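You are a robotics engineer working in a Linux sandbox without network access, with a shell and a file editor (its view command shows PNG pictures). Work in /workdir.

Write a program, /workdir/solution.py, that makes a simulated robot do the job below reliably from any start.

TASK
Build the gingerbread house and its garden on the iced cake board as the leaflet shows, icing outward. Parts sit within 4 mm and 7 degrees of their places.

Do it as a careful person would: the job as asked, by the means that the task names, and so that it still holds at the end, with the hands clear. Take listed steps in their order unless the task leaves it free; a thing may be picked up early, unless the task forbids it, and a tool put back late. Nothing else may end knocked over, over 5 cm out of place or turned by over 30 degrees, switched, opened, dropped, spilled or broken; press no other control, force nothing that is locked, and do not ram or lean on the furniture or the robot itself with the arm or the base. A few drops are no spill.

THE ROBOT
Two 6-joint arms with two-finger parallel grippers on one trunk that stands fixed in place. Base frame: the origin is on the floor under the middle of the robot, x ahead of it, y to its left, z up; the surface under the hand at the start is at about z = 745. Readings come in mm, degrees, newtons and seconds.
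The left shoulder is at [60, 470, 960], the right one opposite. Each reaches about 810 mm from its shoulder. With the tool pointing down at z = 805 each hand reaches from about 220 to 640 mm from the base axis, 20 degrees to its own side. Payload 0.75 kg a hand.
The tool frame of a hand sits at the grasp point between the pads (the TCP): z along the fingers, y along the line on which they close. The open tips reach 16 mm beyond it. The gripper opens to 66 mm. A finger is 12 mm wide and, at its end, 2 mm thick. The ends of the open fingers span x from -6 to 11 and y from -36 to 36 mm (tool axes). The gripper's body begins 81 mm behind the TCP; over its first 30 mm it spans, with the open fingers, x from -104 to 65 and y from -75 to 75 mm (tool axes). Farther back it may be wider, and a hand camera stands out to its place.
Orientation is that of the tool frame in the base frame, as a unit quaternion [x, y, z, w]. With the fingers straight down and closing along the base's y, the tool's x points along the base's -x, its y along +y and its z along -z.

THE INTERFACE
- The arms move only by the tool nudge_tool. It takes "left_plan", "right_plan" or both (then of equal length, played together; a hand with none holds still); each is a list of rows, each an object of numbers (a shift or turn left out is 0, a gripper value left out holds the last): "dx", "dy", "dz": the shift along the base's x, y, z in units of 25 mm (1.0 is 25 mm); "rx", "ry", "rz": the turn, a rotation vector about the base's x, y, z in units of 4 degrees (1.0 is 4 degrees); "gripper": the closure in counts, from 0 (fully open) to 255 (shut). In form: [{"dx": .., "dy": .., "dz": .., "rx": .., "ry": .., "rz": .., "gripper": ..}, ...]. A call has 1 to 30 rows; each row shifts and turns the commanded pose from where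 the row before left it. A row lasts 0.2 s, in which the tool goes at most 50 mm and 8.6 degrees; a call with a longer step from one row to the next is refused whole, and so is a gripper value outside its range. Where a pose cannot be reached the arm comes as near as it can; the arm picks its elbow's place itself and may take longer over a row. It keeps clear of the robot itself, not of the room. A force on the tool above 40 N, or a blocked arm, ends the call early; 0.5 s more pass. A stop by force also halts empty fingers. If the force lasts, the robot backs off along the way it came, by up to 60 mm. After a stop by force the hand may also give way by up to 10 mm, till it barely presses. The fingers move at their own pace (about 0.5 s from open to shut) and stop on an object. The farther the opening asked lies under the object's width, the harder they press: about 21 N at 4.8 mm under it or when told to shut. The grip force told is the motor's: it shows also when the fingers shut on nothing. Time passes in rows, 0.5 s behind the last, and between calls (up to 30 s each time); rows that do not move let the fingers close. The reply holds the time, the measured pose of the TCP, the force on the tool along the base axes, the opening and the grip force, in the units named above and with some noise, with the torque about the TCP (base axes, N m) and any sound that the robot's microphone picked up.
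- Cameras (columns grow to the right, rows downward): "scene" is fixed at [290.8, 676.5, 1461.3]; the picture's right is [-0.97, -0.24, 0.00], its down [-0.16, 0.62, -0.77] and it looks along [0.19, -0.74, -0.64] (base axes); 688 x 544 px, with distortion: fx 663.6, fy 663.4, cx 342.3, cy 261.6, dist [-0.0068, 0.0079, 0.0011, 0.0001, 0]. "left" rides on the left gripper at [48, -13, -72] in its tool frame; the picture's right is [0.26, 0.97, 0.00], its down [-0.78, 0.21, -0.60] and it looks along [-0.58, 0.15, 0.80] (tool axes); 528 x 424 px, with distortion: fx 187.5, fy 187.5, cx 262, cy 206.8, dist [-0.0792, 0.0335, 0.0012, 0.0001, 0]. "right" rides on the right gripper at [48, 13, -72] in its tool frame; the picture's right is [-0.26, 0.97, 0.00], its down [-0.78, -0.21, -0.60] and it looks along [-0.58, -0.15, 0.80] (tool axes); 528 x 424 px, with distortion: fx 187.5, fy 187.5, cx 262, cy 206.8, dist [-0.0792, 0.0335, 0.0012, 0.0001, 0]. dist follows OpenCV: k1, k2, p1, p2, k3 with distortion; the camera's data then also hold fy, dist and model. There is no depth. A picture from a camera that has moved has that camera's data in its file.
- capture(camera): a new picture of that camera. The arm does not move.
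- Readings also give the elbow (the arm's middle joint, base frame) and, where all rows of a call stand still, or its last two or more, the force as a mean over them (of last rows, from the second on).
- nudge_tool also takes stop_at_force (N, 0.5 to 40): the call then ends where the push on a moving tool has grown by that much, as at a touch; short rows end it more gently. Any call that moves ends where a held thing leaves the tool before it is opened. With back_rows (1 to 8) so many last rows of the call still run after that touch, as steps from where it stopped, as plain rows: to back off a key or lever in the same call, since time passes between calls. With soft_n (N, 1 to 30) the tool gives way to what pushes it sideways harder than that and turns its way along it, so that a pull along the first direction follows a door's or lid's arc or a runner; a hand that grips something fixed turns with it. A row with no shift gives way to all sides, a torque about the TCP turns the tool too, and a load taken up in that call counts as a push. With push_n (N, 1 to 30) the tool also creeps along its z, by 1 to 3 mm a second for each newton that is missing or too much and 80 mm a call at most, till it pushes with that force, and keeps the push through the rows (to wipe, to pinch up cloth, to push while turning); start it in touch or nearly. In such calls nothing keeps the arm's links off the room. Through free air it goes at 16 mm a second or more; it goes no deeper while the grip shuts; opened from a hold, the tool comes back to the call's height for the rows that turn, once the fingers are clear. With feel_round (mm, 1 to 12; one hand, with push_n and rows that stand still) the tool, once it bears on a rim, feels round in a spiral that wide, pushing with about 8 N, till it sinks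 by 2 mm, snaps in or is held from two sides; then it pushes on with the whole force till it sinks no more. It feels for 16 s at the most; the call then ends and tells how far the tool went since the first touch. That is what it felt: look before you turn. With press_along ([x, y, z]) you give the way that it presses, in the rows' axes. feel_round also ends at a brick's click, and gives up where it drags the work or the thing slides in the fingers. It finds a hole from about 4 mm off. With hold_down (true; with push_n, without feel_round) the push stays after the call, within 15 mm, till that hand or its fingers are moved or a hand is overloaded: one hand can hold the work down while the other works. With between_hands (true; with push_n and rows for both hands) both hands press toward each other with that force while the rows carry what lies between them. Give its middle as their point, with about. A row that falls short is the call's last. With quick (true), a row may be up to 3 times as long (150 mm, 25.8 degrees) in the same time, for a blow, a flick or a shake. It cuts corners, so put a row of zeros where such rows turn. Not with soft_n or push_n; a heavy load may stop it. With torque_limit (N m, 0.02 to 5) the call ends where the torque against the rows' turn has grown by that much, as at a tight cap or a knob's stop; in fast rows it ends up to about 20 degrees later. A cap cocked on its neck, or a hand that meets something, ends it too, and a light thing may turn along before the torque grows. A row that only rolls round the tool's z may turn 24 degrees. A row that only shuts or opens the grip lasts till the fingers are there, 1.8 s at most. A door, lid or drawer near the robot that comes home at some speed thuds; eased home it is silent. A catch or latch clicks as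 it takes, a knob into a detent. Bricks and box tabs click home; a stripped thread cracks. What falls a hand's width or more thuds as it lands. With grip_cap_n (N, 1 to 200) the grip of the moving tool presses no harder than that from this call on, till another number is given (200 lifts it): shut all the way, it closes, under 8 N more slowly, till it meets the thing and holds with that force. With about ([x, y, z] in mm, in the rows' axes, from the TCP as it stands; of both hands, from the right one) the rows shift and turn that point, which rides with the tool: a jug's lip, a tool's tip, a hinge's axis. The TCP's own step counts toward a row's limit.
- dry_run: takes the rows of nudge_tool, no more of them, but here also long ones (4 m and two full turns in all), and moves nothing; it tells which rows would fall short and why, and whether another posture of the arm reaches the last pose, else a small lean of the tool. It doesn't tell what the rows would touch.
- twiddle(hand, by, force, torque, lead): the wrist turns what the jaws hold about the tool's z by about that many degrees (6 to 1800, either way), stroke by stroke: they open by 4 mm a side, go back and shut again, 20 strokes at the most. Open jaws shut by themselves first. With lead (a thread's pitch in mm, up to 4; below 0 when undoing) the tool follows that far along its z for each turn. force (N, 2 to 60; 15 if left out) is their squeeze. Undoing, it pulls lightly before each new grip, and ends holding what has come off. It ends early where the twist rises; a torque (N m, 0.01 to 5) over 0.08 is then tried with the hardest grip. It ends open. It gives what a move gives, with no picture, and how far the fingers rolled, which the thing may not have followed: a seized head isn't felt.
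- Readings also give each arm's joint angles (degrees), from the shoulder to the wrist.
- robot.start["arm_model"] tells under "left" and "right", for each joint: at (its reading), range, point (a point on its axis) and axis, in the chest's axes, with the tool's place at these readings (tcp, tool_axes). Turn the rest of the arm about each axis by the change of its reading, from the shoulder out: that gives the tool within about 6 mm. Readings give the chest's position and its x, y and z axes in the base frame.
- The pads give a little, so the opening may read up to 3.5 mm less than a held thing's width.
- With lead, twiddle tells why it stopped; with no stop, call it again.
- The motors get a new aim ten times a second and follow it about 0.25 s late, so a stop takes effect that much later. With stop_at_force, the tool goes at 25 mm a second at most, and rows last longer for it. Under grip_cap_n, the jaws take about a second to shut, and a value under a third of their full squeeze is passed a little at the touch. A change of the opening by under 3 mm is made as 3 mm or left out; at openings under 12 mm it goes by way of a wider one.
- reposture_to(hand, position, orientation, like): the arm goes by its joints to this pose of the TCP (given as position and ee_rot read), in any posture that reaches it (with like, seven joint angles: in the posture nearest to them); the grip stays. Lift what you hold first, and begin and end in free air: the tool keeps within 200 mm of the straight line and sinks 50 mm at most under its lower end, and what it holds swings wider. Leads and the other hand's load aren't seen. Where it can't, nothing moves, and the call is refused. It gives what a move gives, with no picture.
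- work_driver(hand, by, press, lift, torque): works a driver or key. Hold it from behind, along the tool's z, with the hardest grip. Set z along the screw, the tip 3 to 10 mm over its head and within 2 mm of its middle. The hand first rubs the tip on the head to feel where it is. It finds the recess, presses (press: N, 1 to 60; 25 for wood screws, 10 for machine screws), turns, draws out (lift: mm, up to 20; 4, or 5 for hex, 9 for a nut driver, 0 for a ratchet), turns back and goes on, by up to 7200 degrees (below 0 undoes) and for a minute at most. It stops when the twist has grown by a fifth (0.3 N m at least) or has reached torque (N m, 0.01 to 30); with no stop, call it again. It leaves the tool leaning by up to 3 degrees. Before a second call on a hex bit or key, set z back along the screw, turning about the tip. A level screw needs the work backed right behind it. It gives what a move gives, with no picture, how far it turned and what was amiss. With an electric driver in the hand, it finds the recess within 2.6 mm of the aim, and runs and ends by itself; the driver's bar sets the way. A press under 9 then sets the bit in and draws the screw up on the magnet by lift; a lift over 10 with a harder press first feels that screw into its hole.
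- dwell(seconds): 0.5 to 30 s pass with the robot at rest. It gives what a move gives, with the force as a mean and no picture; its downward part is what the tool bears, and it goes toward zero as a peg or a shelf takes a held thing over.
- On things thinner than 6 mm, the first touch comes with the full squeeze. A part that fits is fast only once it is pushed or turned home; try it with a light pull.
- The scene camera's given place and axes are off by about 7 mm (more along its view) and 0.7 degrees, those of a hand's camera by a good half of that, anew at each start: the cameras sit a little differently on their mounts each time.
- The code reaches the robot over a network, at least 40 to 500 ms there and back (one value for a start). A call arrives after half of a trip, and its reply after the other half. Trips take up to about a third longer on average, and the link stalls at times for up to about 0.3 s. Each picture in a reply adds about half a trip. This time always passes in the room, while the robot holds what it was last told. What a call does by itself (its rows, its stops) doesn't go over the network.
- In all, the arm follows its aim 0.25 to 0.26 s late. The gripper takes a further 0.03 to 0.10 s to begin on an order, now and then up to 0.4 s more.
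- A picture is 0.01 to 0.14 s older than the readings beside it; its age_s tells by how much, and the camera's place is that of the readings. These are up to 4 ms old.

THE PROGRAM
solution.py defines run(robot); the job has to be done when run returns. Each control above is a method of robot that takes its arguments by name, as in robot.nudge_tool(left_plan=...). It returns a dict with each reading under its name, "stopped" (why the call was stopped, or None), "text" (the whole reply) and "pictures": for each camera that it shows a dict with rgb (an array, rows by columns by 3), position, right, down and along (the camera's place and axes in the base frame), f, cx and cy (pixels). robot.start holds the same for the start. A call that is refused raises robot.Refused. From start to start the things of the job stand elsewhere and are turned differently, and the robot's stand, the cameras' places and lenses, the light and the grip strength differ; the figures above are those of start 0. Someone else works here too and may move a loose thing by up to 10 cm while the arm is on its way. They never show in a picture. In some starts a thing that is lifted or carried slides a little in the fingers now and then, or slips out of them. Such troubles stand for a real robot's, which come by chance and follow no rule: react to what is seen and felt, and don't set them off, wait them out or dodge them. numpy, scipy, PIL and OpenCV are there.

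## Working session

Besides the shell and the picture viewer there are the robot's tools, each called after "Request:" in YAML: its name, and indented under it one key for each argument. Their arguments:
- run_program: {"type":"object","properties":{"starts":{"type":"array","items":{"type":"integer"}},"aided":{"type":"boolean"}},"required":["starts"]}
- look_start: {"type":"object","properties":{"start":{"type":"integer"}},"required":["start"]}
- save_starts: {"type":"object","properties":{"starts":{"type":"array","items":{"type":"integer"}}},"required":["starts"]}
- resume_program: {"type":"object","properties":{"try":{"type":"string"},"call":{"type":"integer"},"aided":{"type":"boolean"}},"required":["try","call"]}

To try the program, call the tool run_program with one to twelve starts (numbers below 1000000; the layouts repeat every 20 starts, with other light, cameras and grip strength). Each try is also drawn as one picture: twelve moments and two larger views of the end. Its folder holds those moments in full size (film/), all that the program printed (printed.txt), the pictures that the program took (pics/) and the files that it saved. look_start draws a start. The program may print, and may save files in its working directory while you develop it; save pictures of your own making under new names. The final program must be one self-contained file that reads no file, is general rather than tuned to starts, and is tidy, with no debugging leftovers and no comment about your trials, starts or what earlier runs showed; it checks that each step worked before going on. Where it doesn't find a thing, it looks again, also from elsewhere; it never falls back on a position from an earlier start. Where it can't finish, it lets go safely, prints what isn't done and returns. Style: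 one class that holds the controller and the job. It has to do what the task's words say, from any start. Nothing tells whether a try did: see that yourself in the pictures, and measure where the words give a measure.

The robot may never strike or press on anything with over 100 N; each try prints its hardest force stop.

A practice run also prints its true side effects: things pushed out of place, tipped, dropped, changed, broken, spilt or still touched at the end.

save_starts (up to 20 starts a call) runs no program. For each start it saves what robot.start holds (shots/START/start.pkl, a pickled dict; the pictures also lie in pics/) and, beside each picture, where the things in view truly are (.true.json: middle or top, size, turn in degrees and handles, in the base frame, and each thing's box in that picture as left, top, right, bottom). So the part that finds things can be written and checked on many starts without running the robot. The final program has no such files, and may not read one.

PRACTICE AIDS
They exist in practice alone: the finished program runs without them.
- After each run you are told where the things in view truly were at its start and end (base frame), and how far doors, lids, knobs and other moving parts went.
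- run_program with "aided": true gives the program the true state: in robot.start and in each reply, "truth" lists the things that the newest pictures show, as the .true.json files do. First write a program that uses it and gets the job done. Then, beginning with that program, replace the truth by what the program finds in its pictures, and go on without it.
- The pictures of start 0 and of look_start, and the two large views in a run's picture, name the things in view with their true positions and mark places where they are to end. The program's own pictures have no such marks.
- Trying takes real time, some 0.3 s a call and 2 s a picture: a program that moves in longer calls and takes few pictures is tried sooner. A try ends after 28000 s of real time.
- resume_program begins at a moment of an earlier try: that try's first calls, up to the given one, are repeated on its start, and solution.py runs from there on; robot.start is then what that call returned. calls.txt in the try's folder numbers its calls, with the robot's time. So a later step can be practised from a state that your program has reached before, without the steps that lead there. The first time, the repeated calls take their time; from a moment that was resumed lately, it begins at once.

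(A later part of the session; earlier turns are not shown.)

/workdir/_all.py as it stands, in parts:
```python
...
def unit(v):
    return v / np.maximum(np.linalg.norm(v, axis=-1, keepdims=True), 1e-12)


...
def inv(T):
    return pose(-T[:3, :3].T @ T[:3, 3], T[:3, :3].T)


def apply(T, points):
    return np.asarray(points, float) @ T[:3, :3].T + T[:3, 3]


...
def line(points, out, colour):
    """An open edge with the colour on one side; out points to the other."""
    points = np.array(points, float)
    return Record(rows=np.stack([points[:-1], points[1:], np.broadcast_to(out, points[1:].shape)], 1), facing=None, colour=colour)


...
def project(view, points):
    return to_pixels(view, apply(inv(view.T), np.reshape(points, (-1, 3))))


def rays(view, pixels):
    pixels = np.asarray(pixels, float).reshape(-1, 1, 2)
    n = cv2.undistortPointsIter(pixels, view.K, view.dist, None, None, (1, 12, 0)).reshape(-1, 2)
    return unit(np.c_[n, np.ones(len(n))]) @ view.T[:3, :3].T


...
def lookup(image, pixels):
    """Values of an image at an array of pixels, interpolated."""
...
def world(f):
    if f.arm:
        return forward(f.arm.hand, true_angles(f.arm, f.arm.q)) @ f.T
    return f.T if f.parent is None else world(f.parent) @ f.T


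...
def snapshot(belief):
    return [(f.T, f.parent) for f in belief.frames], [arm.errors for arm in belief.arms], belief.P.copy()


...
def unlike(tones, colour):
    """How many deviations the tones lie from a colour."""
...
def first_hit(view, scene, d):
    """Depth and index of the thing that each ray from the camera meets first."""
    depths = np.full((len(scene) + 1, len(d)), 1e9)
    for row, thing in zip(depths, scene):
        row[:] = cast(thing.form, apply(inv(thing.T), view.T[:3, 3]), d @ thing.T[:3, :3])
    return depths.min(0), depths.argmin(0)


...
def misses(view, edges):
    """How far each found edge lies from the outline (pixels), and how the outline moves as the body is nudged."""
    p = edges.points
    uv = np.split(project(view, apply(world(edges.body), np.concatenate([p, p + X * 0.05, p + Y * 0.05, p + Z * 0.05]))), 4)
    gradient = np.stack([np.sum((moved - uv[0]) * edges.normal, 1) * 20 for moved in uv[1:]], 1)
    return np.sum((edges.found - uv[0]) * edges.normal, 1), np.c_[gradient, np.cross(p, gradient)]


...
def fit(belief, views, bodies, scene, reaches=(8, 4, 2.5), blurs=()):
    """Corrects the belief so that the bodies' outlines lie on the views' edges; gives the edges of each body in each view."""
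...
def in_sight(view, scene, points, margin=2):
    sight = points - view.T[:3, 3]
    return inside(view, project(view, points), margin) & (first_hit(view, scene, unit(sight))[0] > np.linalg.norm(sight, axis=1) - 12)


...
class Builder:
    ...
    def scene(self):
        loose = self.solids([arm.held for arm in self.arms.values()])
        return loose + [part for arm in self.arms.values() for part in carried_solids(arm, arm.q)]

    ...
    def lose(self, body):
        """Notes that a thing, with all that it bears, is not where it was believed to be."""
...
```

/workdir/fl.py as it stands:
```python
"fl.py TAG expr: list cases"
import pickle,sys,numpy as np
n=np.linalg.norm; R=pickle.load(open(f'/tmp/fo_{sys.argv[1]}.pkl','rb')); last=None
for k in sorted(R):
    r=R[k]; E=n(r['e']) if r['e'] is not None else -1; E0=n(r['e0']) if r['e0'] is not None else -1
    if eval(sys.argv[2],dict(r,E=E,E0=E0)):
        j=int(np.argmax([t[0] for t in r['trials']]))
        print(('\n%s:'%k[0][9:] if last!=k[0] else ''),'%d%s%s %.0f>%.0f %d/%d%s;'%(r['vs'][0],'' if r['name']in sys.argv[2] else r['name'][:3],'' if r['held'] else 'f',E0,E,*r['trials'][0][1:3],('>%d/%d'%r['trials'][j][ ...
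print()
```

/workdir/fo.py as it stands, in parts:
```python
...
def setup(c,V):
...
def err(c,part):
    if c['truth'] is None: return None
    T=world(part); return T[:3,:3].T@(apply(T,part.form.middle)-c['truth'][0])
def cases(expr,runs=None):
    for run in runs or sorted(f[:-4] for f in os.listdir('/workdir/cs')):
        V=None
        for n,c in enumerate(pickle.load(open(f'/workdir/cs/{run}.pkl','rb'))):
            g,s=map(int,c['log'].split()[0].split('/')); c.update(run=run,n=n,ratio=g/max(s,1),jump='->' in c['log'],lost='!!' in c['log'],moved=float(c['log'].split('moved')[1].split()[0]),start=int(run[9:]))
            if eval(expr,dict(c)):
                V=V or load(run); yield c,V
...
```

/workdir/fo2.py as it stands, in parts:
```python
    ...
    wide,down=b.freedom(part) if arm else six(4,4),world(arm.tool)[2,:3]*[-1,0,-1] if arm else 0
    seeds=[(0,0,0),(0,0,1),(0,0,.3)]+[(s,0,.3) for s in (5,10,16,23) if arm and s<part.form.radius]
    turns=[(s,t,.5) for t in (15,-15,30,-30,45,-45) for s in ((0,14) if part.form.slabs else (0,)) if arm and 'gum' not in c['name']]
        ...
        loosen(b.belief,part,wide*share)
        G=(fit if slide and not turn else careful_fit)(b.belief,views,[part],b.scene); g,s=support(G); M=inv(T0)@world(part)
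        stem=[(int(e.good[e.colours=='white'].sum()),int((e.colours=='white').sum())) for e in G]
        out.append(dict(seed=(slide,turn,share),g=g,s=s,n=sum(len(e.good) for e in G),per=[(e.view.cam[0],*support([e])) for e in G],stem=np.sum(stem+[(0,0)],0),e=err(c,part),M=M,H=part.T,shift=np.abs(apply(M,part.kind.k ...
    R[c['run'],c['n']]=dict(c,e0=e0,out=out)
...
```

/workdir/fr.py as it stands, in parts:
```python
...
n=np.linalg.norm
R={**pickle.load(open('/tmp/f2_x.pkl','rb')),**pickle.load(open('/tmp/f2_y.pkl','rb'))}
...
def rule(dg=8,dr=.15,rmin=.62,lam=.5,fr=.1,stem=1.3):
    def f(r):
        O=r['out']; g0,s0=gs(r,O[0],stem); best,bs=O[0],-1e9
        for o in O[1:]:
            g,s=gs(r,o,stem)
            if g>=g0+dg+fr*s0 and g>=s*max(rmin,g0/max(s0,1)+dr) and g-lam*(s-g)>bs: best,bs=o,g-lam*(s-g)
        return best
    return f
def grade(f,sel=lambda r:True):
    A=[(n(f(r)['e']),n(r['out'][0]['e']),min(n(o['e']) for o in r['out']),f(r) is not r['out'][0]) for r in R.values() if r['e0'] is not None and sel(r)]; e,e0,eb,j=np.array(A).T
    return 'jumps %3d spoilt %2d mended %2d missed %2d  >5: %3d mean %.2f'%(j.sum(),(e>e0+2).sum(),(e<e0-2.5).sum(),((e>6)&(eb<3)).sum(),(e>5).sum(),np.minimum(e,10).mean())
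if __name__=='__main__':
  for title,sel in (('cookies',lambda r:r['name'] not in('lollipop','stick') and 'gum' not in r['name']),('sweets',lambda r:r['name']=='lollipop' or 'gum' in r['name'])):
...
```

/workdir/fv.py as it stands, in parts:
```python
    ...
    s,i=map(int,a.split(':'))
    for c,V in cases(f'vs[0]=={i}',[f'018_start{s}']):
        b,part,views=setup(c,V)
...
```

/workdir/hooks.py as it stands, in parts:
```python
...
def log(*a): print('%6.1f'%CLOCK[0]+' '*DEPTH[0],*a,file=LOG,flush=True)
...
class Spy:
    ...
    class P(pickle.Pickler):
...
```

View /workdir/v/o.png

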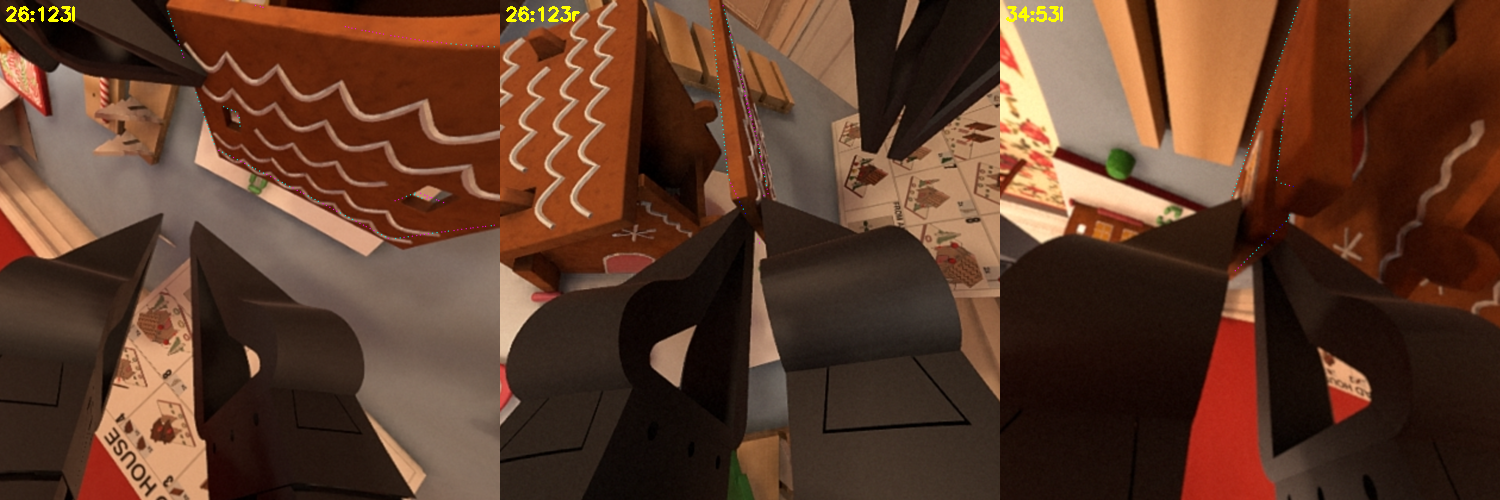

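```bash
cd /workdir && python - <<'E'
s=open('fo2.py').read()
s=s.replace("seeds=[(0,0,0),(0,0,1),(0,0,.3)]+","seeds=[(0,0,0),(0,0,.15),(0,0,.4),(0,0,1)]+")
s=s.replace("G=(fit if slide and not turn else careful_fit)(","G=(fit if not turn and share<.35 else careful_fit)(")
s=s.replace("out.append(dict(","out.append(dict(pts=[pts(b,part,e) for e in G],")
s=s.replace("R={}","""R={}
def pts(b,part,e):
    v=e.view; o=[t for t in b.scene() if t.body is not part]; behind=np.array([t.colour for t in o]+[''])[first_hit(v,o,rays(v,e.uv+3*e.normal))[1]]
    uv=project(v,apply(world(part),e.points)); ti,to=lookup(v.tones,uv-2*e.normal),lookup(v.tones,uv+2*e.normal); ui,uo=np.zeros((2,len(uv)))
    for c in np.unique(e.colours): k=e.colours==c; ui[k],uo[k]=unlike(ti[k],c),unlike(to[k],c)
    return dict(cam=v.cam,good=e.good,dark=e.dark,icing=behind=='icing',col=e.colours,ui=ui.astype('f2'),uo=uo.astype('f2'),merit=e.merit.astype('f2'),miss=misses(v,e)[0].astype('f2'))""")
open('fo2.py','w').write(s)
E
time (OMP_NUM_THREADS=1 python fo2.py x "start in (20,21,22,24,26,28) and not (start==22 and vs[0]>300)" & OMP_NUM_THREADS=1 python fo2.py y "start not in (20,21,22,24,26,28)"; wait)
```

```text
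real	5m45.145s
user	11m2.549s
sys	0m2.086s
```

```bash
cd /workdir && cat > fr3.py <<'E'
from fr import *
def cls(p):
    return np.where(p['good'],0,np.where(p['dark'],1,np.where(p['ui']>4.2,2,np.where(p['uo']<3,3,4))))
names='good dark innerwrong bothsame other'.split()
def group(r,col): return {'lollipop':'lol','stick':'stick'}.get(r['name'],'gum' if 'gum' in r['name'] else 'cook')+'-'+(col if r['name'] in('lollipop','white tree','green tree') else '')
H={}
for r in R.values():
    if r['e0'] is None: continue
    O=r['out']; es=[n(o['e']) for o in O]
    for o,e in zip(O,es):
        right=e<2.5 and o['g']>=.85*max(x['g'] for x in O); wrong=e>7
        if not(right or wrong): continue
        for p in o['pts']:
            c=cls(p); own='own' if p['cam']==r['held'] else 'scn' if p['cam']=='scene' else 'oth'
            for col in np.unique(p['col']):
                H.setdefault((group(r,col),own),np.zeros((2,5)))[int(wrong)]+=np.bincount(c[p['col']==col],minlength=5)
print(names)
np.set_printoptions(precision=2,suppress=True,linewidth=200)
for k in sorted(H):
    h=H[k]
    if h.sum(1).min()>150: p=(h+1)/(h+1).sum(1,keepdims=True); print('%-22s'%(k[0]+' '+k[1]),'right',p[0],'wrong',p[1],'llr',np.log(p[0]/p[1]).round(1))
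E
python fr3.py
```

```text
['good', 'dark', 'innerwrong', 'bothsame', 'other']
cook- oth              right [0.87 0.   0.04 0.03 0.05] wrong [0.42 0.01 0.29 0.21 0.08] llr [ 0.7 -1.2 -1.9 -1.9 -0.4]
cook- own              right [0.75 0.03 0.09 0.07 0.07] wrong [0.46 0.08 0.17 0.22 0.07] llr [ 0.5 -0.9 -0.7 -1.2 -0.1]
cook- scn              right [0.9  0.   0.03 0.03 0.04] wrong [0.63 0.   0.19 0.09 0.08] llr [ 0.4 -2.3 -1.8 -1.3 -0.8]
cook-green oth         right [0.8  0.01 0.01 0.09 0.09] wrong [0.44 0.01 0.14 0.27 0.14] llr [ 0.6 -0.8 -2.3 -1.1 -0.4]
cook-green own         right [0.67 0.08 0.05 0.11 0.09] wrong [0.39 0.1  0.13 0.25 0.14] llr [ 0.5 -0.2 -0.8 -0.8 -0.4]
cook-green scn         right [0.9  0.   0.   0.06 0.03] wrong [0.47 0.   0.18 0.21 0.14] llr [ 0.6 -1.1 -4.  -1.2 -1.5]
cook-white oth         right [0.8  0.   0.   0.17 0.02] wrong [0.37 0.01 0.06 0.48 0.08] llr [ 0.8 -1.9 -3.5 -1.  -1.3]
cook-white own         right [0.62 0.02 0.03 0.29 0.04] wrong [0.33 0.04 0.04 0.54 0.05] llr [ 0.6 -0.7 -0.5 -0.6 -0.3]
cook-white scn         right [0.88 0.   0.   0.09 0.02] wrong [0.55 0.   0.09 0.27 0.09] llr [ 0.5 -2.7 -5.4 -1.1 -1.3]
gum- oth               right [0.84 0.01 0.   0.1  0.05] wrong [0.43 0.07 0.15 0.25 0.1 ] llr [ 0.7 -2.4 -4.  -0.9 -0.7]
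gum- own               right [0.84 0.02 0.02 0.04 0.08] wrong [0.57 0.08 0.06 0.21 0.07] llr [ 0.4 -1.3 -1.  -1.7  0.1]
lol-red oth            right [0.81 0.02 0.03 0.02 0.13] wrong [0.57 0.05 0.27 0.05 0.06] llr [ 0.3 -1.  -2.1 -1.2  0.7]
lol-red own            right [0.77 0.05 0.04 0.02 0.12] wrong [0.53 0.12 0.22 0.03 0.1 ] llr [ 0.4 -0.8 -1.7 -0.7  0.2]
lol-red scn            right [0.94 0.   0.   0.01 0.05] wrong [0.64 0.   0.22 0.05 0.09] llr [ 0.4 -0.2 -4.4 -1.8 -0.5]
lol-white oth          right [0.79 0.   0.01 0.19 0.02] wrong [0.24 0.06 0.15 0.52 0.03] llr [ 1.2 -5.6 -2.6 -1.  -0.7]
lol-white own          right [0.86 0.   0.01 0.1  0.03] wrong [0.31 0.05 0.16 0.42 0.06] llr [ 1.  -4.  -3.1 -1.4 -0.7]
lol-white scn          right [0.86 0.01 0.02 0.09 0.02] wrong [0.3  0.01 0.26 0.26 0.17] llr [ 1.1 -0.8 -2.8 -1.  -2. ]
stick- oth             right [0.78 0.   0.04 0.08 0.1 ] wrong [0.41 0.03 0.16 0.24 0.16] llr [ 0.6 -3.3 -1.3 -1.1 -0.5]
stick- own             right [0.81 0.   0.03 0.07 0.09] wrong [0.55 0.01 0.06 0.21 0.16] llr [ 0.4 -4.1 -0.8 -1.1 -0.5]
stick- scn             right [0.73 0.   0.03 0.14 0.1 ] wrong [0.56 0.   0.16 0.14 0.14] llr [ 0.3 -0.2 -1.8  0.1 -0.4]
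```

```bash
cd /workdir && cat > fr4.py <<'E'
from fr import *
import itertools
for r in R.values():
    for o in r['out']:
        o['cnt']=[]
        for p in o['pts']:
            lit=p['good']|~p['dark']; faint=~p['good']&p['icing']&(p['col']=='white'); st=(p['col']=='white')&(r['name']=='lollipop')
            for m,isst in ((~st,0),(st,1)):
                if m.any(): o['cnt'].append((p['good'][m].sum(),m.sum(),(lit&m).sum(),(faint&m&lit).sum(),p['cam']==r['held'],isst))
        o['cnt']=np.array(o['cnt']+[(0,0,0,0,0,0)],float)
def fitness(o,cap=30,own=1,k=15,dark=0,faint=1,stem=1):
    g,a,lit,fa,ow,st=o['cnt'].T; s=lit+dark*(a-lit)-(1-faint)*fa; w=np.minimum(s,cap)*np.where(ow,own,1)*np.where(st,stem,1)
    return (w@(g/np.maximum(s,1))+.3*k)/(w.sum()+k)
def rule2(pen=.12,pen2=.04,lone=0,least=.55,**kw):
    def f(r):
        O=r['out']; P=lambda o: 0 if o is O[0] else (pen2 if o['seed']==(0,0,.15) else pen+.03*bool(o['seed'][1]))+lone*(len(r['vs'])<3)
        o=max(O,key=lambda o:fitness(o,**kw)-P(o))
        return o if fitness(o,**kw)>least else O[0]
    return f
cook=lambda r:r['name'] not in('lollipop','stick') and 'gum' not in r['name']; sw=lambda r:r['name']=='lollipop' or 'gum' in r['name']
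if __name__=='__main__':
  def show(t,f): print('%-16s'%t,grade(f,cook),'|',grade(f,sw).replace('jumps','').replace('spoilt','').replace('mended','').replace('missed',''))
  show('never',lambda r:r['out'][0]); show('rule1',rule(8,.15,.6,.5,.1)); show('base',rule2())
  for kw in (dict(cap=20),dict(cap=60),dict(cap=999),dict(own=.5),dict(k=30),dict(dark=.5),dict(dark=1),dict(faint=.4),dict(stem=2),dict(pen=.08),dict(pen=.16),dict(pen=.2),dict(pen2=.1),dict(lone=.06),dict(least=.45),dict(least=.62)): show(str(kw),rule2(**kw))
E
python fr4.py
```

```text
never            jumps   0 spoilt  0 mended  0 missed 31  >5:  47 mean 1.82 |    0   0   0  17  >5: 109 mean 3.24
rule1            jumps  45 spoilt  9 mended 25 missed 12  >5:  30 mean 1.65 |   30   9  11   8  >5: 101 mean 3.12
base             jumps  58 spoilt  7 mended 24 missed 12  >5:  29 mean 1.63 |   54  15   6  18  >5: 111 mean 3.27
{'cap': 20}      jumps  54 spoilt  6 mended 25 missed  9  >5:  26 mean 1.61 |   44  13   6  17  >5: 110 mean 3.25
{'cap': 60}      jumps  70 spoilt  9 mended 24 missed 15  >5:  34 mean 1.66 |   59  18   5  19  >5: 112 mean 3.28
{'cap': 999}     jumps  83 spoilt 14 mended 24 missed 17  >5:  36 mean 1.68 |   60  18   5  19  >5: 112 mean 3.29
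{'own': 0.5}     jumps  55 spoilt  3 mended 27 missed  5  >5:  22 mean 1.59 |   42  10   6  15  >5: 108 mean 3.22
{'k': 30}        jumps  45 spoilt  4 mended 23 missed 11  >5:  27 mean 1.62 |   29   8   4  17  >5: 109 mean 3.25
{'dark': 0.5}    jumps  59 spoilt  7 mended 25 missed 11  >5:  28 mean 1.62 |   52  17   5  19  >5: 112 mean 3.28
{'dark': 1}      jumps  55 spoilt  5 mended 25 missed 10  >5:  26 mean 1.61 |   50  16   5  18  >5: 112 mean 3.27
{'faint': 0.4}   jumps  57 spoilt  7 mended 24 missed 12  >5:  29 mean 1.63 |   48  12   4  21  >5: 114 mean 3.31
{'stem': 2}      jumps  58 spoilt  7 mended 24 missed 12  >5:  29 mean 1.63 |   64  19   9  15  >5: 108 mean 3.23
{'pen': 0.08}    jumps  78 spoilt 12 mended 27 missed 15  >5:  32 mean 1.66 |   77  29   8  22  >5: 116 mean 3.35
{'pen': 0.16}    jumps  49 spoilt  4 mended 22 missed 12  >5:  28 mean 1.63 |   41  10   3  19  >5: 111 mean 3.27
{'pen': 0.2}     jumps  44 spoilt  2 mended 22 missed 11  >5:  27 mean 1.63 |   31   3   1  18  >5: 110 mean 3.26
{'pen2': 0.1}    jumps  41 spoilt  7 mended 25 missed 12  >5:  29 mean 1.63 |   36  18   6  18  >5: 111 mean 3.28
{'lone': 0.06}   jumps  41 spoilt  3 mended 23 missed 10  >5:  27 mean 1.62 |   37  11   5  17  >5: 110 mean 3.25
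{'least': 0.45}  jumps  59 spoilt  7 mended 25 missed 11  >5:  28 mean 1.62 |   59  15   6  18  >5: 111 mean 3.28
{'least': 0.62}  jumps  52 spoilt  5 mended 21 missed 13  >5:  30 mean 1.65 |   42   8   5  17  >5: 109 mean 3.24
```

```bash
cd /workdir && cat > fr5.py <<'E'
from fr4 import *
def show(t,f): print('%-52s'%t,grade(f,cook).replace('jumps','').replace('spoilt','').replace('mended','').replace('missed',''),'|',grade(f,sw).replace('jumps','').replace('spoilt','').replace('mended','').replace('missed',''))
B=dict(cap=25,own=.5,k=20,stem=2,pen=.13,pen2=.04,least=.45)
for kw in ({},dict(own=.3),dict(own=.3,stem=3),dict(stem=1),dict(k=30),dict(k=30,pen=.1),dict(pen=.17),dict(lone=.04),dict(pen2=.13),dict(dark=1)): show(str(kw),rule2(**{**B,**kw}))
f=rule2(**B); F=lambda o:fitness(o,25,.5,20,stem=2)
for name,sel in (('cook',cook),('lol',lambda r:r['name']=='lollipop'),('gum',lambda r:'gum' in r['name']),('stick',lambda r:r['name']=='stick')):
  for nv in (2,3):
    A=np.array([(F(f(r)),n(f(r)['e'])) for r in R.values() if sel(r) and r['e0'] is not None and len(r['vs'])==nv]); bins=[0,.35,.4,.45,.5,.55,.6,.65,1]
    print(name,nv,'right',np.histogram(A[A[:,1]<4,0],bins)[0],'wrong',np.histogram(A[A[:,1]>6,0],bins)[0])
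E
python fr5.py
```

```text
{}                                                     39   2  25   7  >5:  24 mean 1.59 |   44   8  11  11  >5: 103 mean 3.16
{'own': 0.3}                                           42   1  25   8  >5:  25 mean 1.60 |   41   5  14   8  >5: 100 mean 3.11
{'own': 0.3, 'stem': 3}                                42   1  25   8  >5:  25 mean 1.60 |   52   8  20   4  >5:  95 mean 3.04
{'stem': 1}                                            39   2  25   7  >5:  24 mean 1.59 |   30   5   5  13  >5: 105 mean 3.19
{'k': 30}                                              32   2  24   8  >5:  25 mean 1.60 |   37   6  10  11  >5: 103 mean 3.15
{'k': 30, 'pen': 0.1}                                  38   2  26   6  >5:  23 mean 1.59 |   46  12  11  10  >5: 103 mean 3.16
{'pen': 0.17}                                          36   1  24   8  >5:  25 mean 1.60 |   37   6   7  12  >5: 104 mean 3.17
{'lone': 0.04}                                         35   2  25   8  >5:  24 mean 1.59 |   34   7  10  11  >5: 103 mean 3.15
{'pen2': 0.13}                                         28   2  25   8  >5:  24 mean 1.60 |   27  10  11  11  >5: 104 mean 3.16
{'dark': 1}                                            39   2  25   7  >5:  24 mean 1.59 |   44  11  10  11  >5: 104 mean 3.16
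cook 2 right [ 0  2  6 20 37 39 67 99] wrong [0 0 1 2 0 2 0 0]
cook 3 right [  1   0   1   2  11  44  92 386] wrong [3 1 0 1 5 2 1 0]
lol 2 right [ 0  2  1  1  5  6  7 88] wrong [3 3 2 2 2 0 0 0]
lol 3 right [  0   0   1   3   4   4   6 100] wrong [15  9 13 19 10 10  4  9]
gum 2 right [ 0  1  2  6 29 33 25  2] wrong [0 0 0 0 0 0 0 0]
gum 3 right [ 0  1  2  7 18 16 19 25] wrong [0 0 0 0 0 0 0 0]
stick 2 right [0 0 0 2 3 6 5 3] wrong [0 0 0 0 2 1 0 0]
stick 3 right [ 0  0  0  0  2  6 10 15] wrong [0 0 0 0 2 3 3 1]
```

```bash
cd /workdir && cat > fr6.py <<'E'
from fr4 import *
B=dict(cap=25,own=.3,k=20,stem=3,pen=.13,pen2=.04,least=.45); f=rule2(**B); F=lambda o:fitness(o,25,.3,20,stem=3)
last=None; H=[]
for k in sorted(R):
    r=R[k]
    if r['name']!='lollipop' or r['e0'] is None or r['step']!='put': continue
    o=f(r); e=n(o['e']); st=o['cnt'][o['cnt'][:,5]==1]; g,a=st[:,0].sum(),st[:,1].sum(); b=min(r['out'],key=lambda o:n(o['e']))
    H.append((e,g,a,len(r['vs']),bool(r['held'])))
    if e>5 and F(o)>.5 and r['held']: print(('\n%s:'%k[0][9:] if last!=k[0] else ''),'%d e%.0f F%.2f st%d/%d (%.0f);'%(r['vs'][0],e,F(o),g,a,n(b['e'])),end=''); last=k[0]
H=np.array(H); H=H[H[:,3]==3]; print()
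for t,m in (('right',H[:,0]<4),('wrong',H[:,0]>6)):
    h=H[m]; print(t,'few sought',(h[:,2]<8).sum(),'ratio',np.histogram(h[h[:,2]>=8,1]/h[h[:,2]>=8,2],[0,.2,.3,.4,.5,.6,.7,1.01])[0])
E
python fr6.py
```

```text
24: 303 e10 F0.57 st7/13 (3); 315 e13 F0.51 st8/16 (4); 324 e14 F0.54 st7/14 (3);
25: 344 e28 F0.55 st13/32 (14); 347 e28 F0.55 st14/32 (14); 350 e28 F0.53 st12/32 (14); 376 e37 F0.52 st0/3 (16); 379 e37 F0.63 st4/8 (15); 382 e36 F0.67 st8/15 (12); 402 e25 F0.64 st21/31 (10); 405 e24 F0.54 st18/30 (9); 425 e13 F0.57 st26/62 (13); 428 e27 F0.57 st14/23 (14); 445 e30 F0.51 st12/38 (11); 448 e12 F0.54 st31/70 (12);
right few sought 5 ratio [  0   0   1   5   1   6 107]
wrong few sought 19 ratio [12 12 19  9  5  3  2]
```

```bash
cd /workdir && python fl.py base "name=='lollipop' and start==25" | cut -c1-2600; python fv.py c6 s75 25:284 25:286 25:288 25:291 25:307 25:309 25:311 25:314 25:344 25:402
```

```text
25: 16 3>2 99/116; 18 2>3 100/114; 21 3>2 89/91; 23 2>2 83/85; 255 1>5 69/83>76/83; 257 4>6 36/81>41/72; 259 13>13 45/95!; 262 15>6 37/93>60/105; 265 8>12 40/93>54/90; 268 9>14 42/89>53/88; 271 14>15 48/74>55/72; 274f 23>23 4/78>27/73!; 277f 23>24 8/76>37/58; 280f 17>25 37/62>52/58; 284 26>26 31/71>34/69!; 286 26>26 41/75; 288 24>25 60/112; 291 26>27 60/93; 294 28>29 60/88; 297f 24>24 0/81>22/79!; 300f 26>27 39/48; 303f 27>27 49/58; 307 28>28 31/65!; 309 28>28 32/73!; 311 28>28 51/107!; 314 28>28 45/85; 317 28>28 38/69>42/69; 320 27>28 41/70; 323 27>28 37/66; 326 27>28 38/67; 329 27>27 37/68; 332 28>28 49/83; 335 29>28 50/85; 338 28>28 53/85; 341 28>28 44/81>49/80; 344 28>28 57/85; 347 28>28 55/84; 350 28>28 51/83; 353 28>28 48/84; 356 28>28 45/83; 359 28>28 48/83; 362 28>28 50/84; 365 28>28 49/83; 368 28>28 49/84; 371 28>28 24/54!; 373 27>27 36/74!; 376 28>28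 36/87>36/79!; 379 28>28 36/72!; 382 27>27 43/73; 385f 24>23 8/58>36/49; 388f 25>26 43/48; 391f 26>26 46/54; 395 25>25 37/66; 397 25>26 43/70; 399 24>24 57/101; 402 25>25 57/75; 405 24>23 53/77>58/79; 408f 24>24 11/74>22/80!; 411f 22>26 38/58>53/57; 414f 26>26 46/52; 418 25>25 35/65; 420 26>26 30/71!; 422 27>27 45/101!; 425 27>27 41/89>45/89; 428 28>27 47/67; 431f 26>26 7/73>29/70!; 434f 24>25 55/61; 437f 26>26 58/64; 441 26>26 32/63; 443 25>21 34/73>47/76; 445 25>25 40/97>49/101!; 448 25>25 53/107!; 451 25>25 45/82; 454 24>24 41/82!; 457 25>25 41/78; 460 25>25 46/81; 463 25>24 48/80; 466 25>25 42/79; 469 24>25 41/81; 472f 22>22 7/73>18/65!; 475f 22>22 9/57>22/50!; 478f 22>22 8/54>19/56!; 485 2>0 48/91>77/95; 487 2>3 79/103>85/103; 490 2>2 105/112; 492 1>1 69/86; 494 2>1 102/129; 497 1>1 98/123; 500 1>1 98/120; 503 1>1 89/106; 506f 1>1 90/99; 510 2>2 107/115; 512 1>1 80/85; 514 1>1 94/104; 517 1>1 92/106; 520 1>2 76/105>88/106; 523 0>1 73/91; 526f 1>0 74/87;
```

View /workdir/v/o.png

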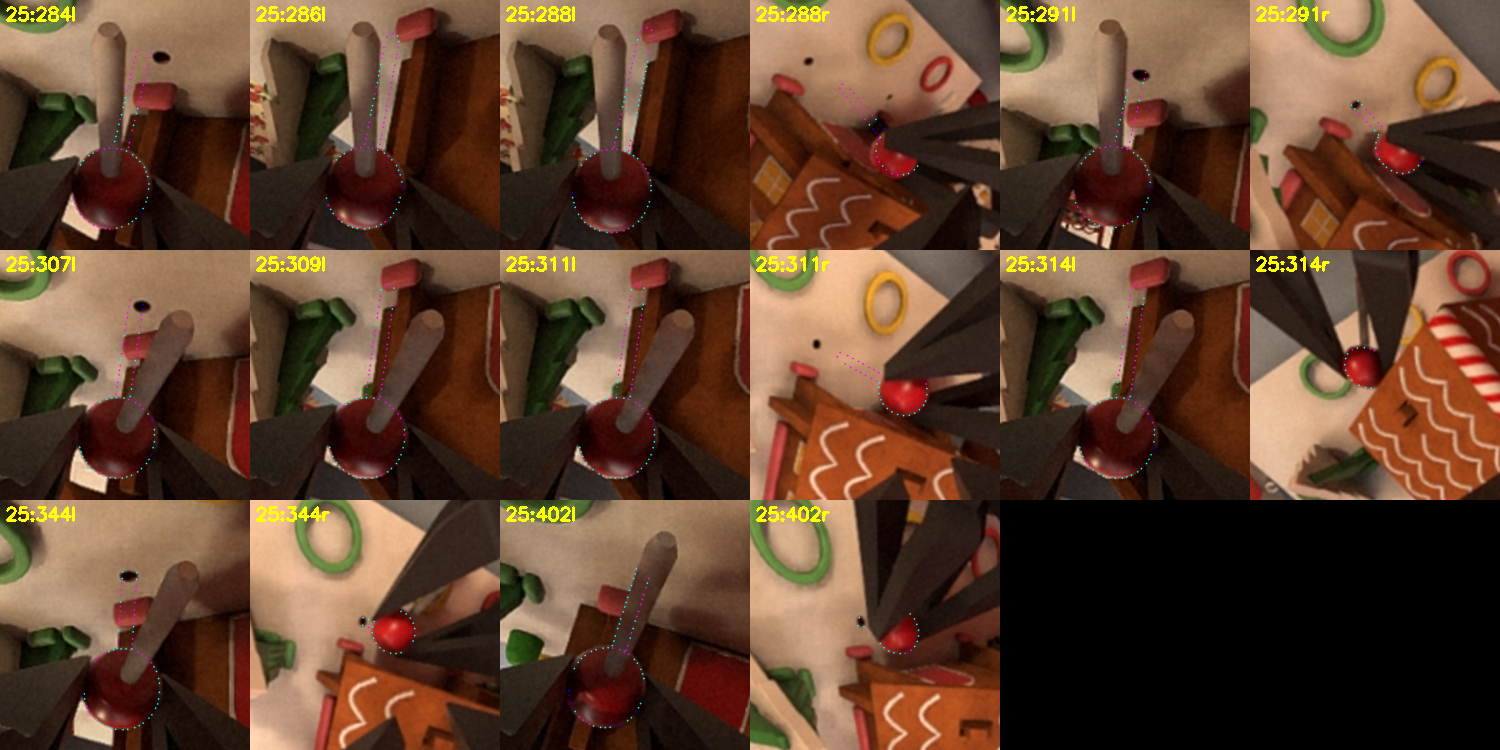

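```bash
cd /workdir
sed -n '/^def viewpoints/,/^def [a-z_]*(/p' src/*.py | head -32; sed -n '/^def resting_poses/,/^def [a-z_]*(/p' src/*.py | head -24; sed -n '/^def lying_poses/,/^def [a-z_]*(/p' src/*.py | head -14; sed -n '/^def find_route/,/^def [a-z_]*(/p' src/*.py | head -50; grep SETBACK runs/018_start22/log.txt | tail -22 | cut -c1-90
```

```text
def viewpoints(arm, target, rng, near=130, far=330, count=2500):
    """Readings at which the arm's camera sees the target point over the fingers, cheapest first, each with its cost and its side."""
    azimuth, rise, roll, tip, swing = DEG * rng.uniform((-180, 15, -180, 12, -30), (180, 80, 180, 38, 30), (count, 5)).T
    reach = rng.uniform(near, far, count)
    out = np.c_[np.cos(azimuth) * np.cos(rise), np.sin(azimuth) * np.cos(rise), np.sin(rise)]
    cameras = poses(target + out * reach[:, None], unit(np.cross(Z, out)), -out)
    cameras[:, :3, :3] = cameras[:, :3, :3] @ Rotation.from_euler("ZYX", np.c_[roll, swing, -tip]).as_matrix()
    tools = cameras @ inv(arm.camera.T)
    q = inverse(arm.hand, tools) - arm.errors[:6]
    cost = strain(arm, tools) + reach / 150 + 0.25 * np.abs(q - arm.q) @ [1, 1, 1, 1, 1, 0.7]
    return [(q[k], cost[k], out[k]) for k in np.argsort(cost) if np.isfinite(cost[k])]


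def in_sight(view, scene, points, margin=2):
def resting_poses(kind, board, front, things, rng, keep_off=(), count=900):
    """Poses in which a sweet may lie clear of all things, on the board or on the table behind its front."""
    found, standing = [], crowd([s for s in things.solids if s.form is not BOARD], -np.inf)
    for x, y, yaw in rng.uniform((front + 20, -420, -np.pi), (600, 330, np.pi), (count, 3)):
        T = flat(x, y, yaw) @ lying_poses(kind.form)[0]
        if slack([solid(kind.form, T, margin=25)], crowd(keep_off, -np.inf)) < 0:
            continue
        if np.all(np.abs(apply(inv(board) @ T, kind.form.balls[:, :3])[:, :2]) < BOARD.box[1, :2] - 12):
            T = shifted(T, Z * (BOARD_TOP - TABLE))
            if slack([solid(kind.form, T, margin=15)], standing) > 0 and distance(BEADS, apply(inv(board) @ T, kind.form.balls[:, :3])).min() > 8:
                found.append(T)
        elif slack([solid(kind.form, T, margin=20)], crowd(things.solids, -np.inf)) > 0:
            found.append(T)
    return found


def handle_grasps(form, rng, count=600):
def lying_poses(form):
    """The poses in which a thing rests on a level top."""
    if form is LOLLIPOP:
        return [pose(Z * 11, rot(X * 79.9 * DEG))]
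    if form is STICK:
        return [shifted(UPRIGHT, Z * 6)]
    if any(form is kind.form for kind in KINDS.values()) and form.slabs:
        return [pose()] + [pose(Z * 3.5, rot(X * side * 90 * DEG)) @ pose(-form.middle) for side in (-1, 1)]
    return [pose(-Z * form.box[0, 2].round())]


# ---------------------------------------------------------------- planning
# A grasp is the tool's pose in the part's frame. An option is a grasp by one hand at one pose of the part.

def find_route(arm, goal, things, rng, keep=16.0):
    """Joint angles from where the arm is to the goal, between which it moves freely, or None."""
    def room(q):
        return slack(carried_solids(arm, q), things, 45)

    def free(a, b):
        length, s = stride(arm.hand, nodes[a], nodes[b]) * 1.15, 0.0
        while s < length:
            need = min([keep] + [spare - 1.5 + keep / 72 * way for end, spare in enumerate(ends) for k, way in ((a, s), (b, length - s)) if k == end])
            over = room(nodes[a] + (nodes[b] - nodes[a]) * s / length) - need
            if over < 0:
                return False
            s += over + max(need / 2, 4)
        return True

    nodes = [arm.q, goal]
    ends = [room(q) for q in nodes]
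    if ends[1] < -1:
        return None
    for tool in [forward(arm.hand, q) for q in nodes]:
        toward = unit((SHOULDER[arm.hand] - tool[:3, 3]) * [1, 1, 0])
        moves = [Z * up + toward * back for up, back in ((45, 0), (90, 0), (150, 0), (90, 50), (160, 90), (250, 70))]
        moves += [Z * up - tool[:3, 2] * back for up, back in ((0, 45), (50, 80))]
        nodes += [inverse(arm.hand, shifted(tool, move)) for move in moves]
    for _ in range(24):
        q = nodes[0] + (goal - nodes[0]) * rng.uniform(0, 1) + rng.normal(0, 12 * DEG, 6)
        nodes.append(q - rng.uniform(0, 35 * DEG) * np.array([0, 1, -0.4, 0, 0, 0]))
    nodes = nodes[:2] + [q for q in nodes[2:] if leeway(q).min() > 0 and room(q) > keep]
    lengths = np.array([[stride(arm.hand, a, b) + 40 for a in nodes] for b in nodes])
    cleared = set()
    for _ in range(200):
        before = dijkstra(lengths, indices=1, return_predecessors=True)[1]
        if before[0] < 0:
            break
        path = [0]
        while path[-1] != 1:
            path.append(before[path[-1]])
        for a, b in zip(path, path[1:]):
            if (a, b) not in cleared and not free(a, b):
                lengths[a, b] = lengths[b, a] = np.inf
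                break
            cleared.add((a, b))
        else:
            return [nodes[k] for k in path[1:]]
    return None


def viewpoints(arm, target, rng, near=130, far=330, count=2500):
 238.7 SETBACK0 the wall has slid in the fingers
1883.2  SETBACK1 the white tree does not go in
1894.4 SETBACK2 the white tree has slid in the fingers
1943.2 SETBACK3 the white tree has slid in the fingers
2245.9  SETBACK4 the white tree does not go in
2591.8  SETBACK5 the white tree does not go in
2769.3  SETBACK6 the white tree does not sit in its place
2786.4  SETBACK7 the white tree is not where it was
2826.1  SETBACK8 the white tree is not where it was
2866.7 SETBACK9 the white tree has slid in the fingers
3144.6  SETBACK10 the white tree does not sit in its place
3169.2  SETBACK11 the white tree is not where it was
3211.7 SETBACK12 the white tree has slid in the fingers
3504.4  SETBACK13 the white tree does not go in
3748.1  SETBACK14 the white tree does not go in
3760.2   SETBACK15 no free way for the right arm
3760.2   SETBACK16 no free way for the right arm
3760.2   SETBACK17 no free way for the right arm
3760.2   SETBACK18 no free way for the right arm
3760.2   SETBACK19 no free way for the right arm
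```

```bash
cd /workdir && sed -n '/^def sample_grasps/,/^def free_options/p' src/f_plan.py
```

```text
def sample_grasps(kind, rng, count=2500):
    """Random grasps of a kind of part."""
    if kind.form.slabs:
        return face_grasps(kind, rng, count)
    across = unit(rng.normal(size=(count, 3)) * [1, 1, 0.55 if kind.form is LOLLIPOP else 0])
    side = unit(np.cross(across, Z))
    if kind.form is STICK:
        lean = rng.uniform(-1, 1, (count, 1))
        along = side * np.cos(lean) + Z * np.sin(lean)
        return grasp_set(kind, rng.uniform(-45, 45, (count, 1)) * Z - along * 1.5, across, along, kind.width, 6 / np.cos(lean[:, 0]) + 8, 0)
    lean = rng.uniform(-1, 1, (count, 1)) * (2.5 if kind.form is LOLLIPOP else 1.6)
    along = side * np.sin(lean) + np.cross(side, across) * -np.cos(lean)
    grasps = grasp_set(kind, kind.centre + along * 0.5, across, along, kind.width, 16, np.square(across[:, 2]) * 2)
    if kind.form is LOLLIPOP:
        grasps.cost += np.clip(grasps.G[:, 2, :3] @ unit(CAMERA - PINCH) * 8 - 5.6, 0, 1.6)
    stem = PINCH - grasps.G[:, None, 2, :3] * np.arange(12, 54, 5)[:, None]
    stem[..., 1] = np.abs(stem[..., 1]) - kind.width / 2
    return chosen(grasps, (distance(FINGERS[1], stem.reshape(-1, 3)).reshape(count, -1).min(1) > 4.5) & (np.abs(across[:, 2]) < 0.78))


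def symmetries(kind):
    """The turns of a part that leave it as it is."""
    if kind.form.slabs:
        return np.array([flat(0, 0, angle, 0) for angle in ((0,) if kind.colour == "ginger" else (0, np.pi))])
    spins = np.array([flat(0, 0, angle, 0) for angle in np.arange(30) * 12 * DEG])
    return np.r_[spins, spins @ pose(R=rot(X * np.pi))] if kind.form is STICK else spins


def backed(tool, by):
    return shifted(tool, -tool[..., :3, 2] * np.asarray(by)[..., None])


def make_offer(arm, kind, grasps, T, way, rise):
    """The costs for an arm of the grasps on a part at each of the poses T, from which it is to rise along way."""
    tools = T[:, None] @ grasps.G
    cost = np.max([strain(arm, t) for t in (tools, shifted(tools, way * rise), backed(tools, grasps.depth + 14))], 0)
    torque = np.linalg.norm(np.cross(grasps.lever @ T[:, :3, :3].transpose(0, 2, 1), way), axis=-1)
    cost = cost + grasps.cost + 0.8 * (1 + tools[..., 2, 2]) + torque / 70
    lowest = np.min([tools[..., 2, :] @ (x, y, z, 1) for x, z in ((0, 15), (9, 15)) for y in (-13, 13)]
                    + [tools[..., 2, :] @ (x, y, -81, 1) for x in (-24, 24) for y in (-75, 75)], 0)
    cost = np.where(lowest > TABLE + 1, cost, np.inf)
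    return Record(arm=arm, kind=kind, grasps=grasps, T=T, way=way, rise=rise, tools=tools, cost=cost, checked={})


def clearance_cost(offer, turn, g, things):
    """What the nearness of other things adds to the cost of an option."""
    if (turn, g) not in offer.checked:
        hand, grasps, tool = offer.arm.hand, offer.grasps, offer.tools[turn, g]
        wide, back = grasps.width[g] + PLAY, grasps.depth[g] + 14
        least = 4.0
        for T, gap in ((tool, wide), (backed(tool, back), wide), (backed(tool, back / 2), wide),
                       (shifted(tool, offer.way * offer.rise), grasps.width[g]), (shifted(tool, offer.way * offer.rise / 2), grasps.width[g])):
            least = slack(hand_solids(hand, T, gap) + arm_solids(hand, inverse(hand, T))[:1], things, least)
            if least < 0:
                break
        if least >= 0:
            least = min(least, room_between(PALMS[hand], offer.kind.form, inv(grasps.G[g]), 10) - 6)
        offer.checked[turn, g] = np.square(1 - least / 4) * 1.2 if least >= 0 else np.inf
    return offer.checked[turn, g]


def option(offer, turn, g, cost):
    grasps = offer.grasps
    return Record(hand=offer.arm.hand, G=grasps.G[g], width=grasps.width[g], depth=grasps.depth[g], T=offer.T[turn],
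                  way=offer.way, rise=offer.rise, cost=cost)


def families(cost, tools, lever, grain=45):
    """The usable options in families of like grasps, the cheapest first; of each family, ever dearer members."""
    turn, g = np.nonzero(np.isfinite(cost))
    order = np.argsort(cost[turn, g])
    turn, g = turn[order], g[order]
    traits = np.c_[tools[turn, g, :3, 2] * 2.6, tools[turn, g, :3, 1] * 0.8, lever[g] / grain].round().astype(int)
    _, first, family = np.unique((traits + 8) @ 16 ** np.arange(9), return_index=True, return_inverse=True)
    for k in np.argsort(first):
        members = np.flatnonzero(family == k)
        members = members[np.unique(np.geomspace(1, len(members), 9).astype(int)) - 1]
        yield list(zip(turn[members], g[members]))


def free_options(offer, things, wanted=40, tried=120, grain=45):
```

```bash
cd /workdir && tail -25 runs/018_start22/log.txt | cut -c1-130 | tail -18; ls runs/018_start22 | grep "^s[tb]" | tail -2
```

```text
3760.2 PRINT Setback: no free way for the right arm.
3760.2 PLAN held r@[16. -1. 28.] tilt 31 depth 34 cost 2.8 stopover at [ 389.8 -363.1  745. ]
3760.2 #2456 set_down white tree right
3760.2  #2456 travel right 
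3760.2   #2456 retire left
3760.2   SETBACK17 no free way for the right arm
3760.2 PRINT Setback: no free way for the right arm.
3760.2 #2456 retire left
3760.2 #2456 retire right
3760.2  #2456 travel right 
3760.2   SETBACK18 no free way for the right arm
3760.2 PRINT Setback: no free way for the right arm.
3760.2 #2456 retire left
3760.2 #2456 retire right
3760.2  #2456 travel right 
3760.2   SETBACK19 no free way for the right arm
3760.2 PRINT Setback: no free way for the right arm.
3760.2 PRINT Not in place: white tree, lollipop, lollipop, red gumdrop, yellow gumdrop, green gumdrop.
st2247.pkl
start.pkl
```

```bash
cd /workdir && cat > t52.py <<'E'
from fo import *
def stripe_ends(view, T, scene, mode=0):
    eye = apply(inv(T), view.T[:3, 3])
    z, angle = np.mgrid[26:74:0.5, -1:1.1:0.25]
    angle, inner, ends = angle + np.arctan2(eye[1], eye[0]), z < 46, []
    for end in (-1, 1):
        points = apply(T, np.stack([6 * np.cos(angle), 6 * np.sin(angle), end * z], -1).reshape(-1, 3))
        red = lookup(view.tones, project(view, points))[:, 0].reshape(z.shape)
        red -= red[inner].mean()
        helix = np.exp(1j * (end * z * np.pi / 5 + 2 * angle))
        wave = 2 * np.mean((red / helix)[inner])
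        if np.mean(in_sight(view, scene, points)) < 0.9 or abs(wave) < max(0.1, 0.9 * red[inner].std()):
            continue
        expected = (wave * helix).real / abs(wave)
        seen = np.clip(red / abs(wave), -1, 1)
        if mode==0: match = np.mean(seen * expected, 1)
        elif mode==1: match = np.sum(seen * np.maximum(expected,0), 1)/np.maximum(np.maximum(expected,0).sum(1),.5)*.5+np.sum(seen * np.minimum(expected,0), 1)/np.maximum(-np.minimum(expected,0).sum(1),.5)*.5
        level=match[inner[:,0]].mean()
        gain = np.cumsum(match - 0.55 * level)
        last = z[np.argmax(gain), 0] + 0.25
        sight = unit(Z * end * 60 - eye)
        across = np.hypot(*sight[:2])
        ends.append((end * (last - 60), np.sqrt(0.7 + ((np.linalg.norm(Z * end * 60 - eye) / view.K[0, 0] * 0.7) ** 2 + sight[2] ** 2) / across ** 2)))
    return ends
E=[]
for c,V in cases("name=='stick'"):
    b,part,views=setup(c,V); kept=snapshot(b.belief); fit(b.belief,views,[part],b.scene); e=err(c,part); others=[s for s in b.scene() if s.body is not part]
    out=[]
    for mode in (0,1):
        A=[(v.cam[0],*x) for v in views for x in stripe_ends(v,world(part),others,mode)]
        w=np.array([a[2]**-2 for a in A]); m=w@[a[1] for a in A]/w.sum() if A else 0; out.append((m,w.sum()))
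    if e is not None:
        E.append((e[2],out[0][0],out[1][0],out[0][1],len(views)))
        if abs(e[2]+m)>2.5 or not A: print(c['start'],c['vs'][0],c['step'],'err %.1f shift %.1f %.1f'%(e[2],out[0][0],out[1][0]),' '.join('%s%.1f(%.1f)'%a for a in A))
E=np.array(E)
for nv in (2,3):
    A=E[E[:,4]==nv]; print(nv,len(A),'rms before %.2f after %.2f %.2f'%tuple(np.sqrt(np.mean(x**2)) for x in (A[:,0],A[:,0]+A[:,1],A[:,0]+A[:,2])),'max',[np.abs(A[:,0]+A[:,k]).max().round(1) for k in (1,2)])
E
python t52.py
```

```text
20 144 pick err -5.4 shift 2.2 2.2 r2.2(1.6)
20 148 put err 4.0 shift -14.3 -11.2 r-11.2(1.8)
21 146 put err 2.2 shift 6.8 6.8 r6.8(1.0)
24 159 put err 5.0 shift 0.2 -0.2 r-0.2(1.0)
24 175 pick err 0.0 shift 2.6 3.3 l3.8(0.9) l1.2(1.9)
24 177 put err 1.0 shift 2.6 3.3 l3.8(0.9) l1.2(1.9)
26 164 pick err -1.4 shift 0.0 0.0 
26 166 put err -0.7 shift 0.0 0.0 
28 166 put err -0.2 shift -1.1 -3.1 r-7.8(1.8) s2.8(1.3) s-6.8(1.3)
31 151 pick err 1.4 shift 2.8 5.8 s5.8(1.8)
31 153 put err -1.0 shift 2.8 5.8 s5.8(2.0)
31 155 put err -1.1 shift 3.9 4.9 l4.2(1.7) s5.8(2.0)
31 158 put err -0.2 shift 2.2 5.2 s5.2(2.0)
31 161 put err 0.3 shift 1.8 5.2 s5.2(2.0)
34 137 pick err -1.6 shift -1.2 -1.1 r0.2(1.0) r-3.2(1.3)
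34 313 pick err -0.7 shift 0.0 0.0 
34 315 put err 0.3 shift 0.0 0.0 
34 317 put err -0.4 shift 0.0 0.0 
39 155 pick err -3.5 shift -1.7 -1.3 r-1.2(1.4) s-1.2(1.7)
39 157 put err -0.6 shift 4.2 3.3 r3.2(1.4)
39 162 put err 1.6 shift 1.2 1.2 r1.2(1.5)
2 28 rms before 3.05 after 2.13 2.59 max [np.float64(5.2), np.float64(7.1)]
3 46 rms before 3.53 after 2.57 2.49 max [np.float64(10.3), np.float64(9.0)]
```

```bash
cd /workdir && cat > t53.py <<'E'
from fo import *
ims=[]
for s,i,cam in ((20,148,'r'),(21,146,'r'),(24,159,'r'),(28,166,'r'),(28,166,'s'),(31,155,'l'),(31,155,'s'),(39,157,'r'),(26,166,'r'),(34,317,'l'),(34,317,'r')):
    for c,V in cases(f"vs[0]=={i}",[f'018_start{s}']):
        b,part,views=setup(c,V); fit(b.belief,views,[part],b.scene); T=world(part); v=[v for v in views if v.cam[0]==cam][0]
        eye=apply(inv(T),v.T[:3,3]); a0=np.arctan2(eye[1],eye[0])
        z,a=np.meshgrid(np.arange(-80,80,.125),np.radians(np.arange(-80,80,1.8))); 
        P=np.stack([6*np.cos(a0+a),6*np.sin(a0+a),z],-1)
        uv=project(v,apply(T,P.reshape(-1,3))).reshape(*z.shape,2)
        im=np.ascontiguousarray(lookup(v.rgb,uv)[...,::-1].clip(0,255).astype('uint8'))
        for zz in (-60,60): cv2.line(im,(int((zz+80)*8),0),(int((zz+80)*8),200),(255,255,0),1)
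        cv2.putText(im,f'{s}:{i}{cam} {err(c,part)}',(500,20),0,.6,(255,255,0),2); ims.append(im)
cv2.imwrite('v/o.png',np.vstack(ims))
E
python t53.py
```

```text
(no output)
```

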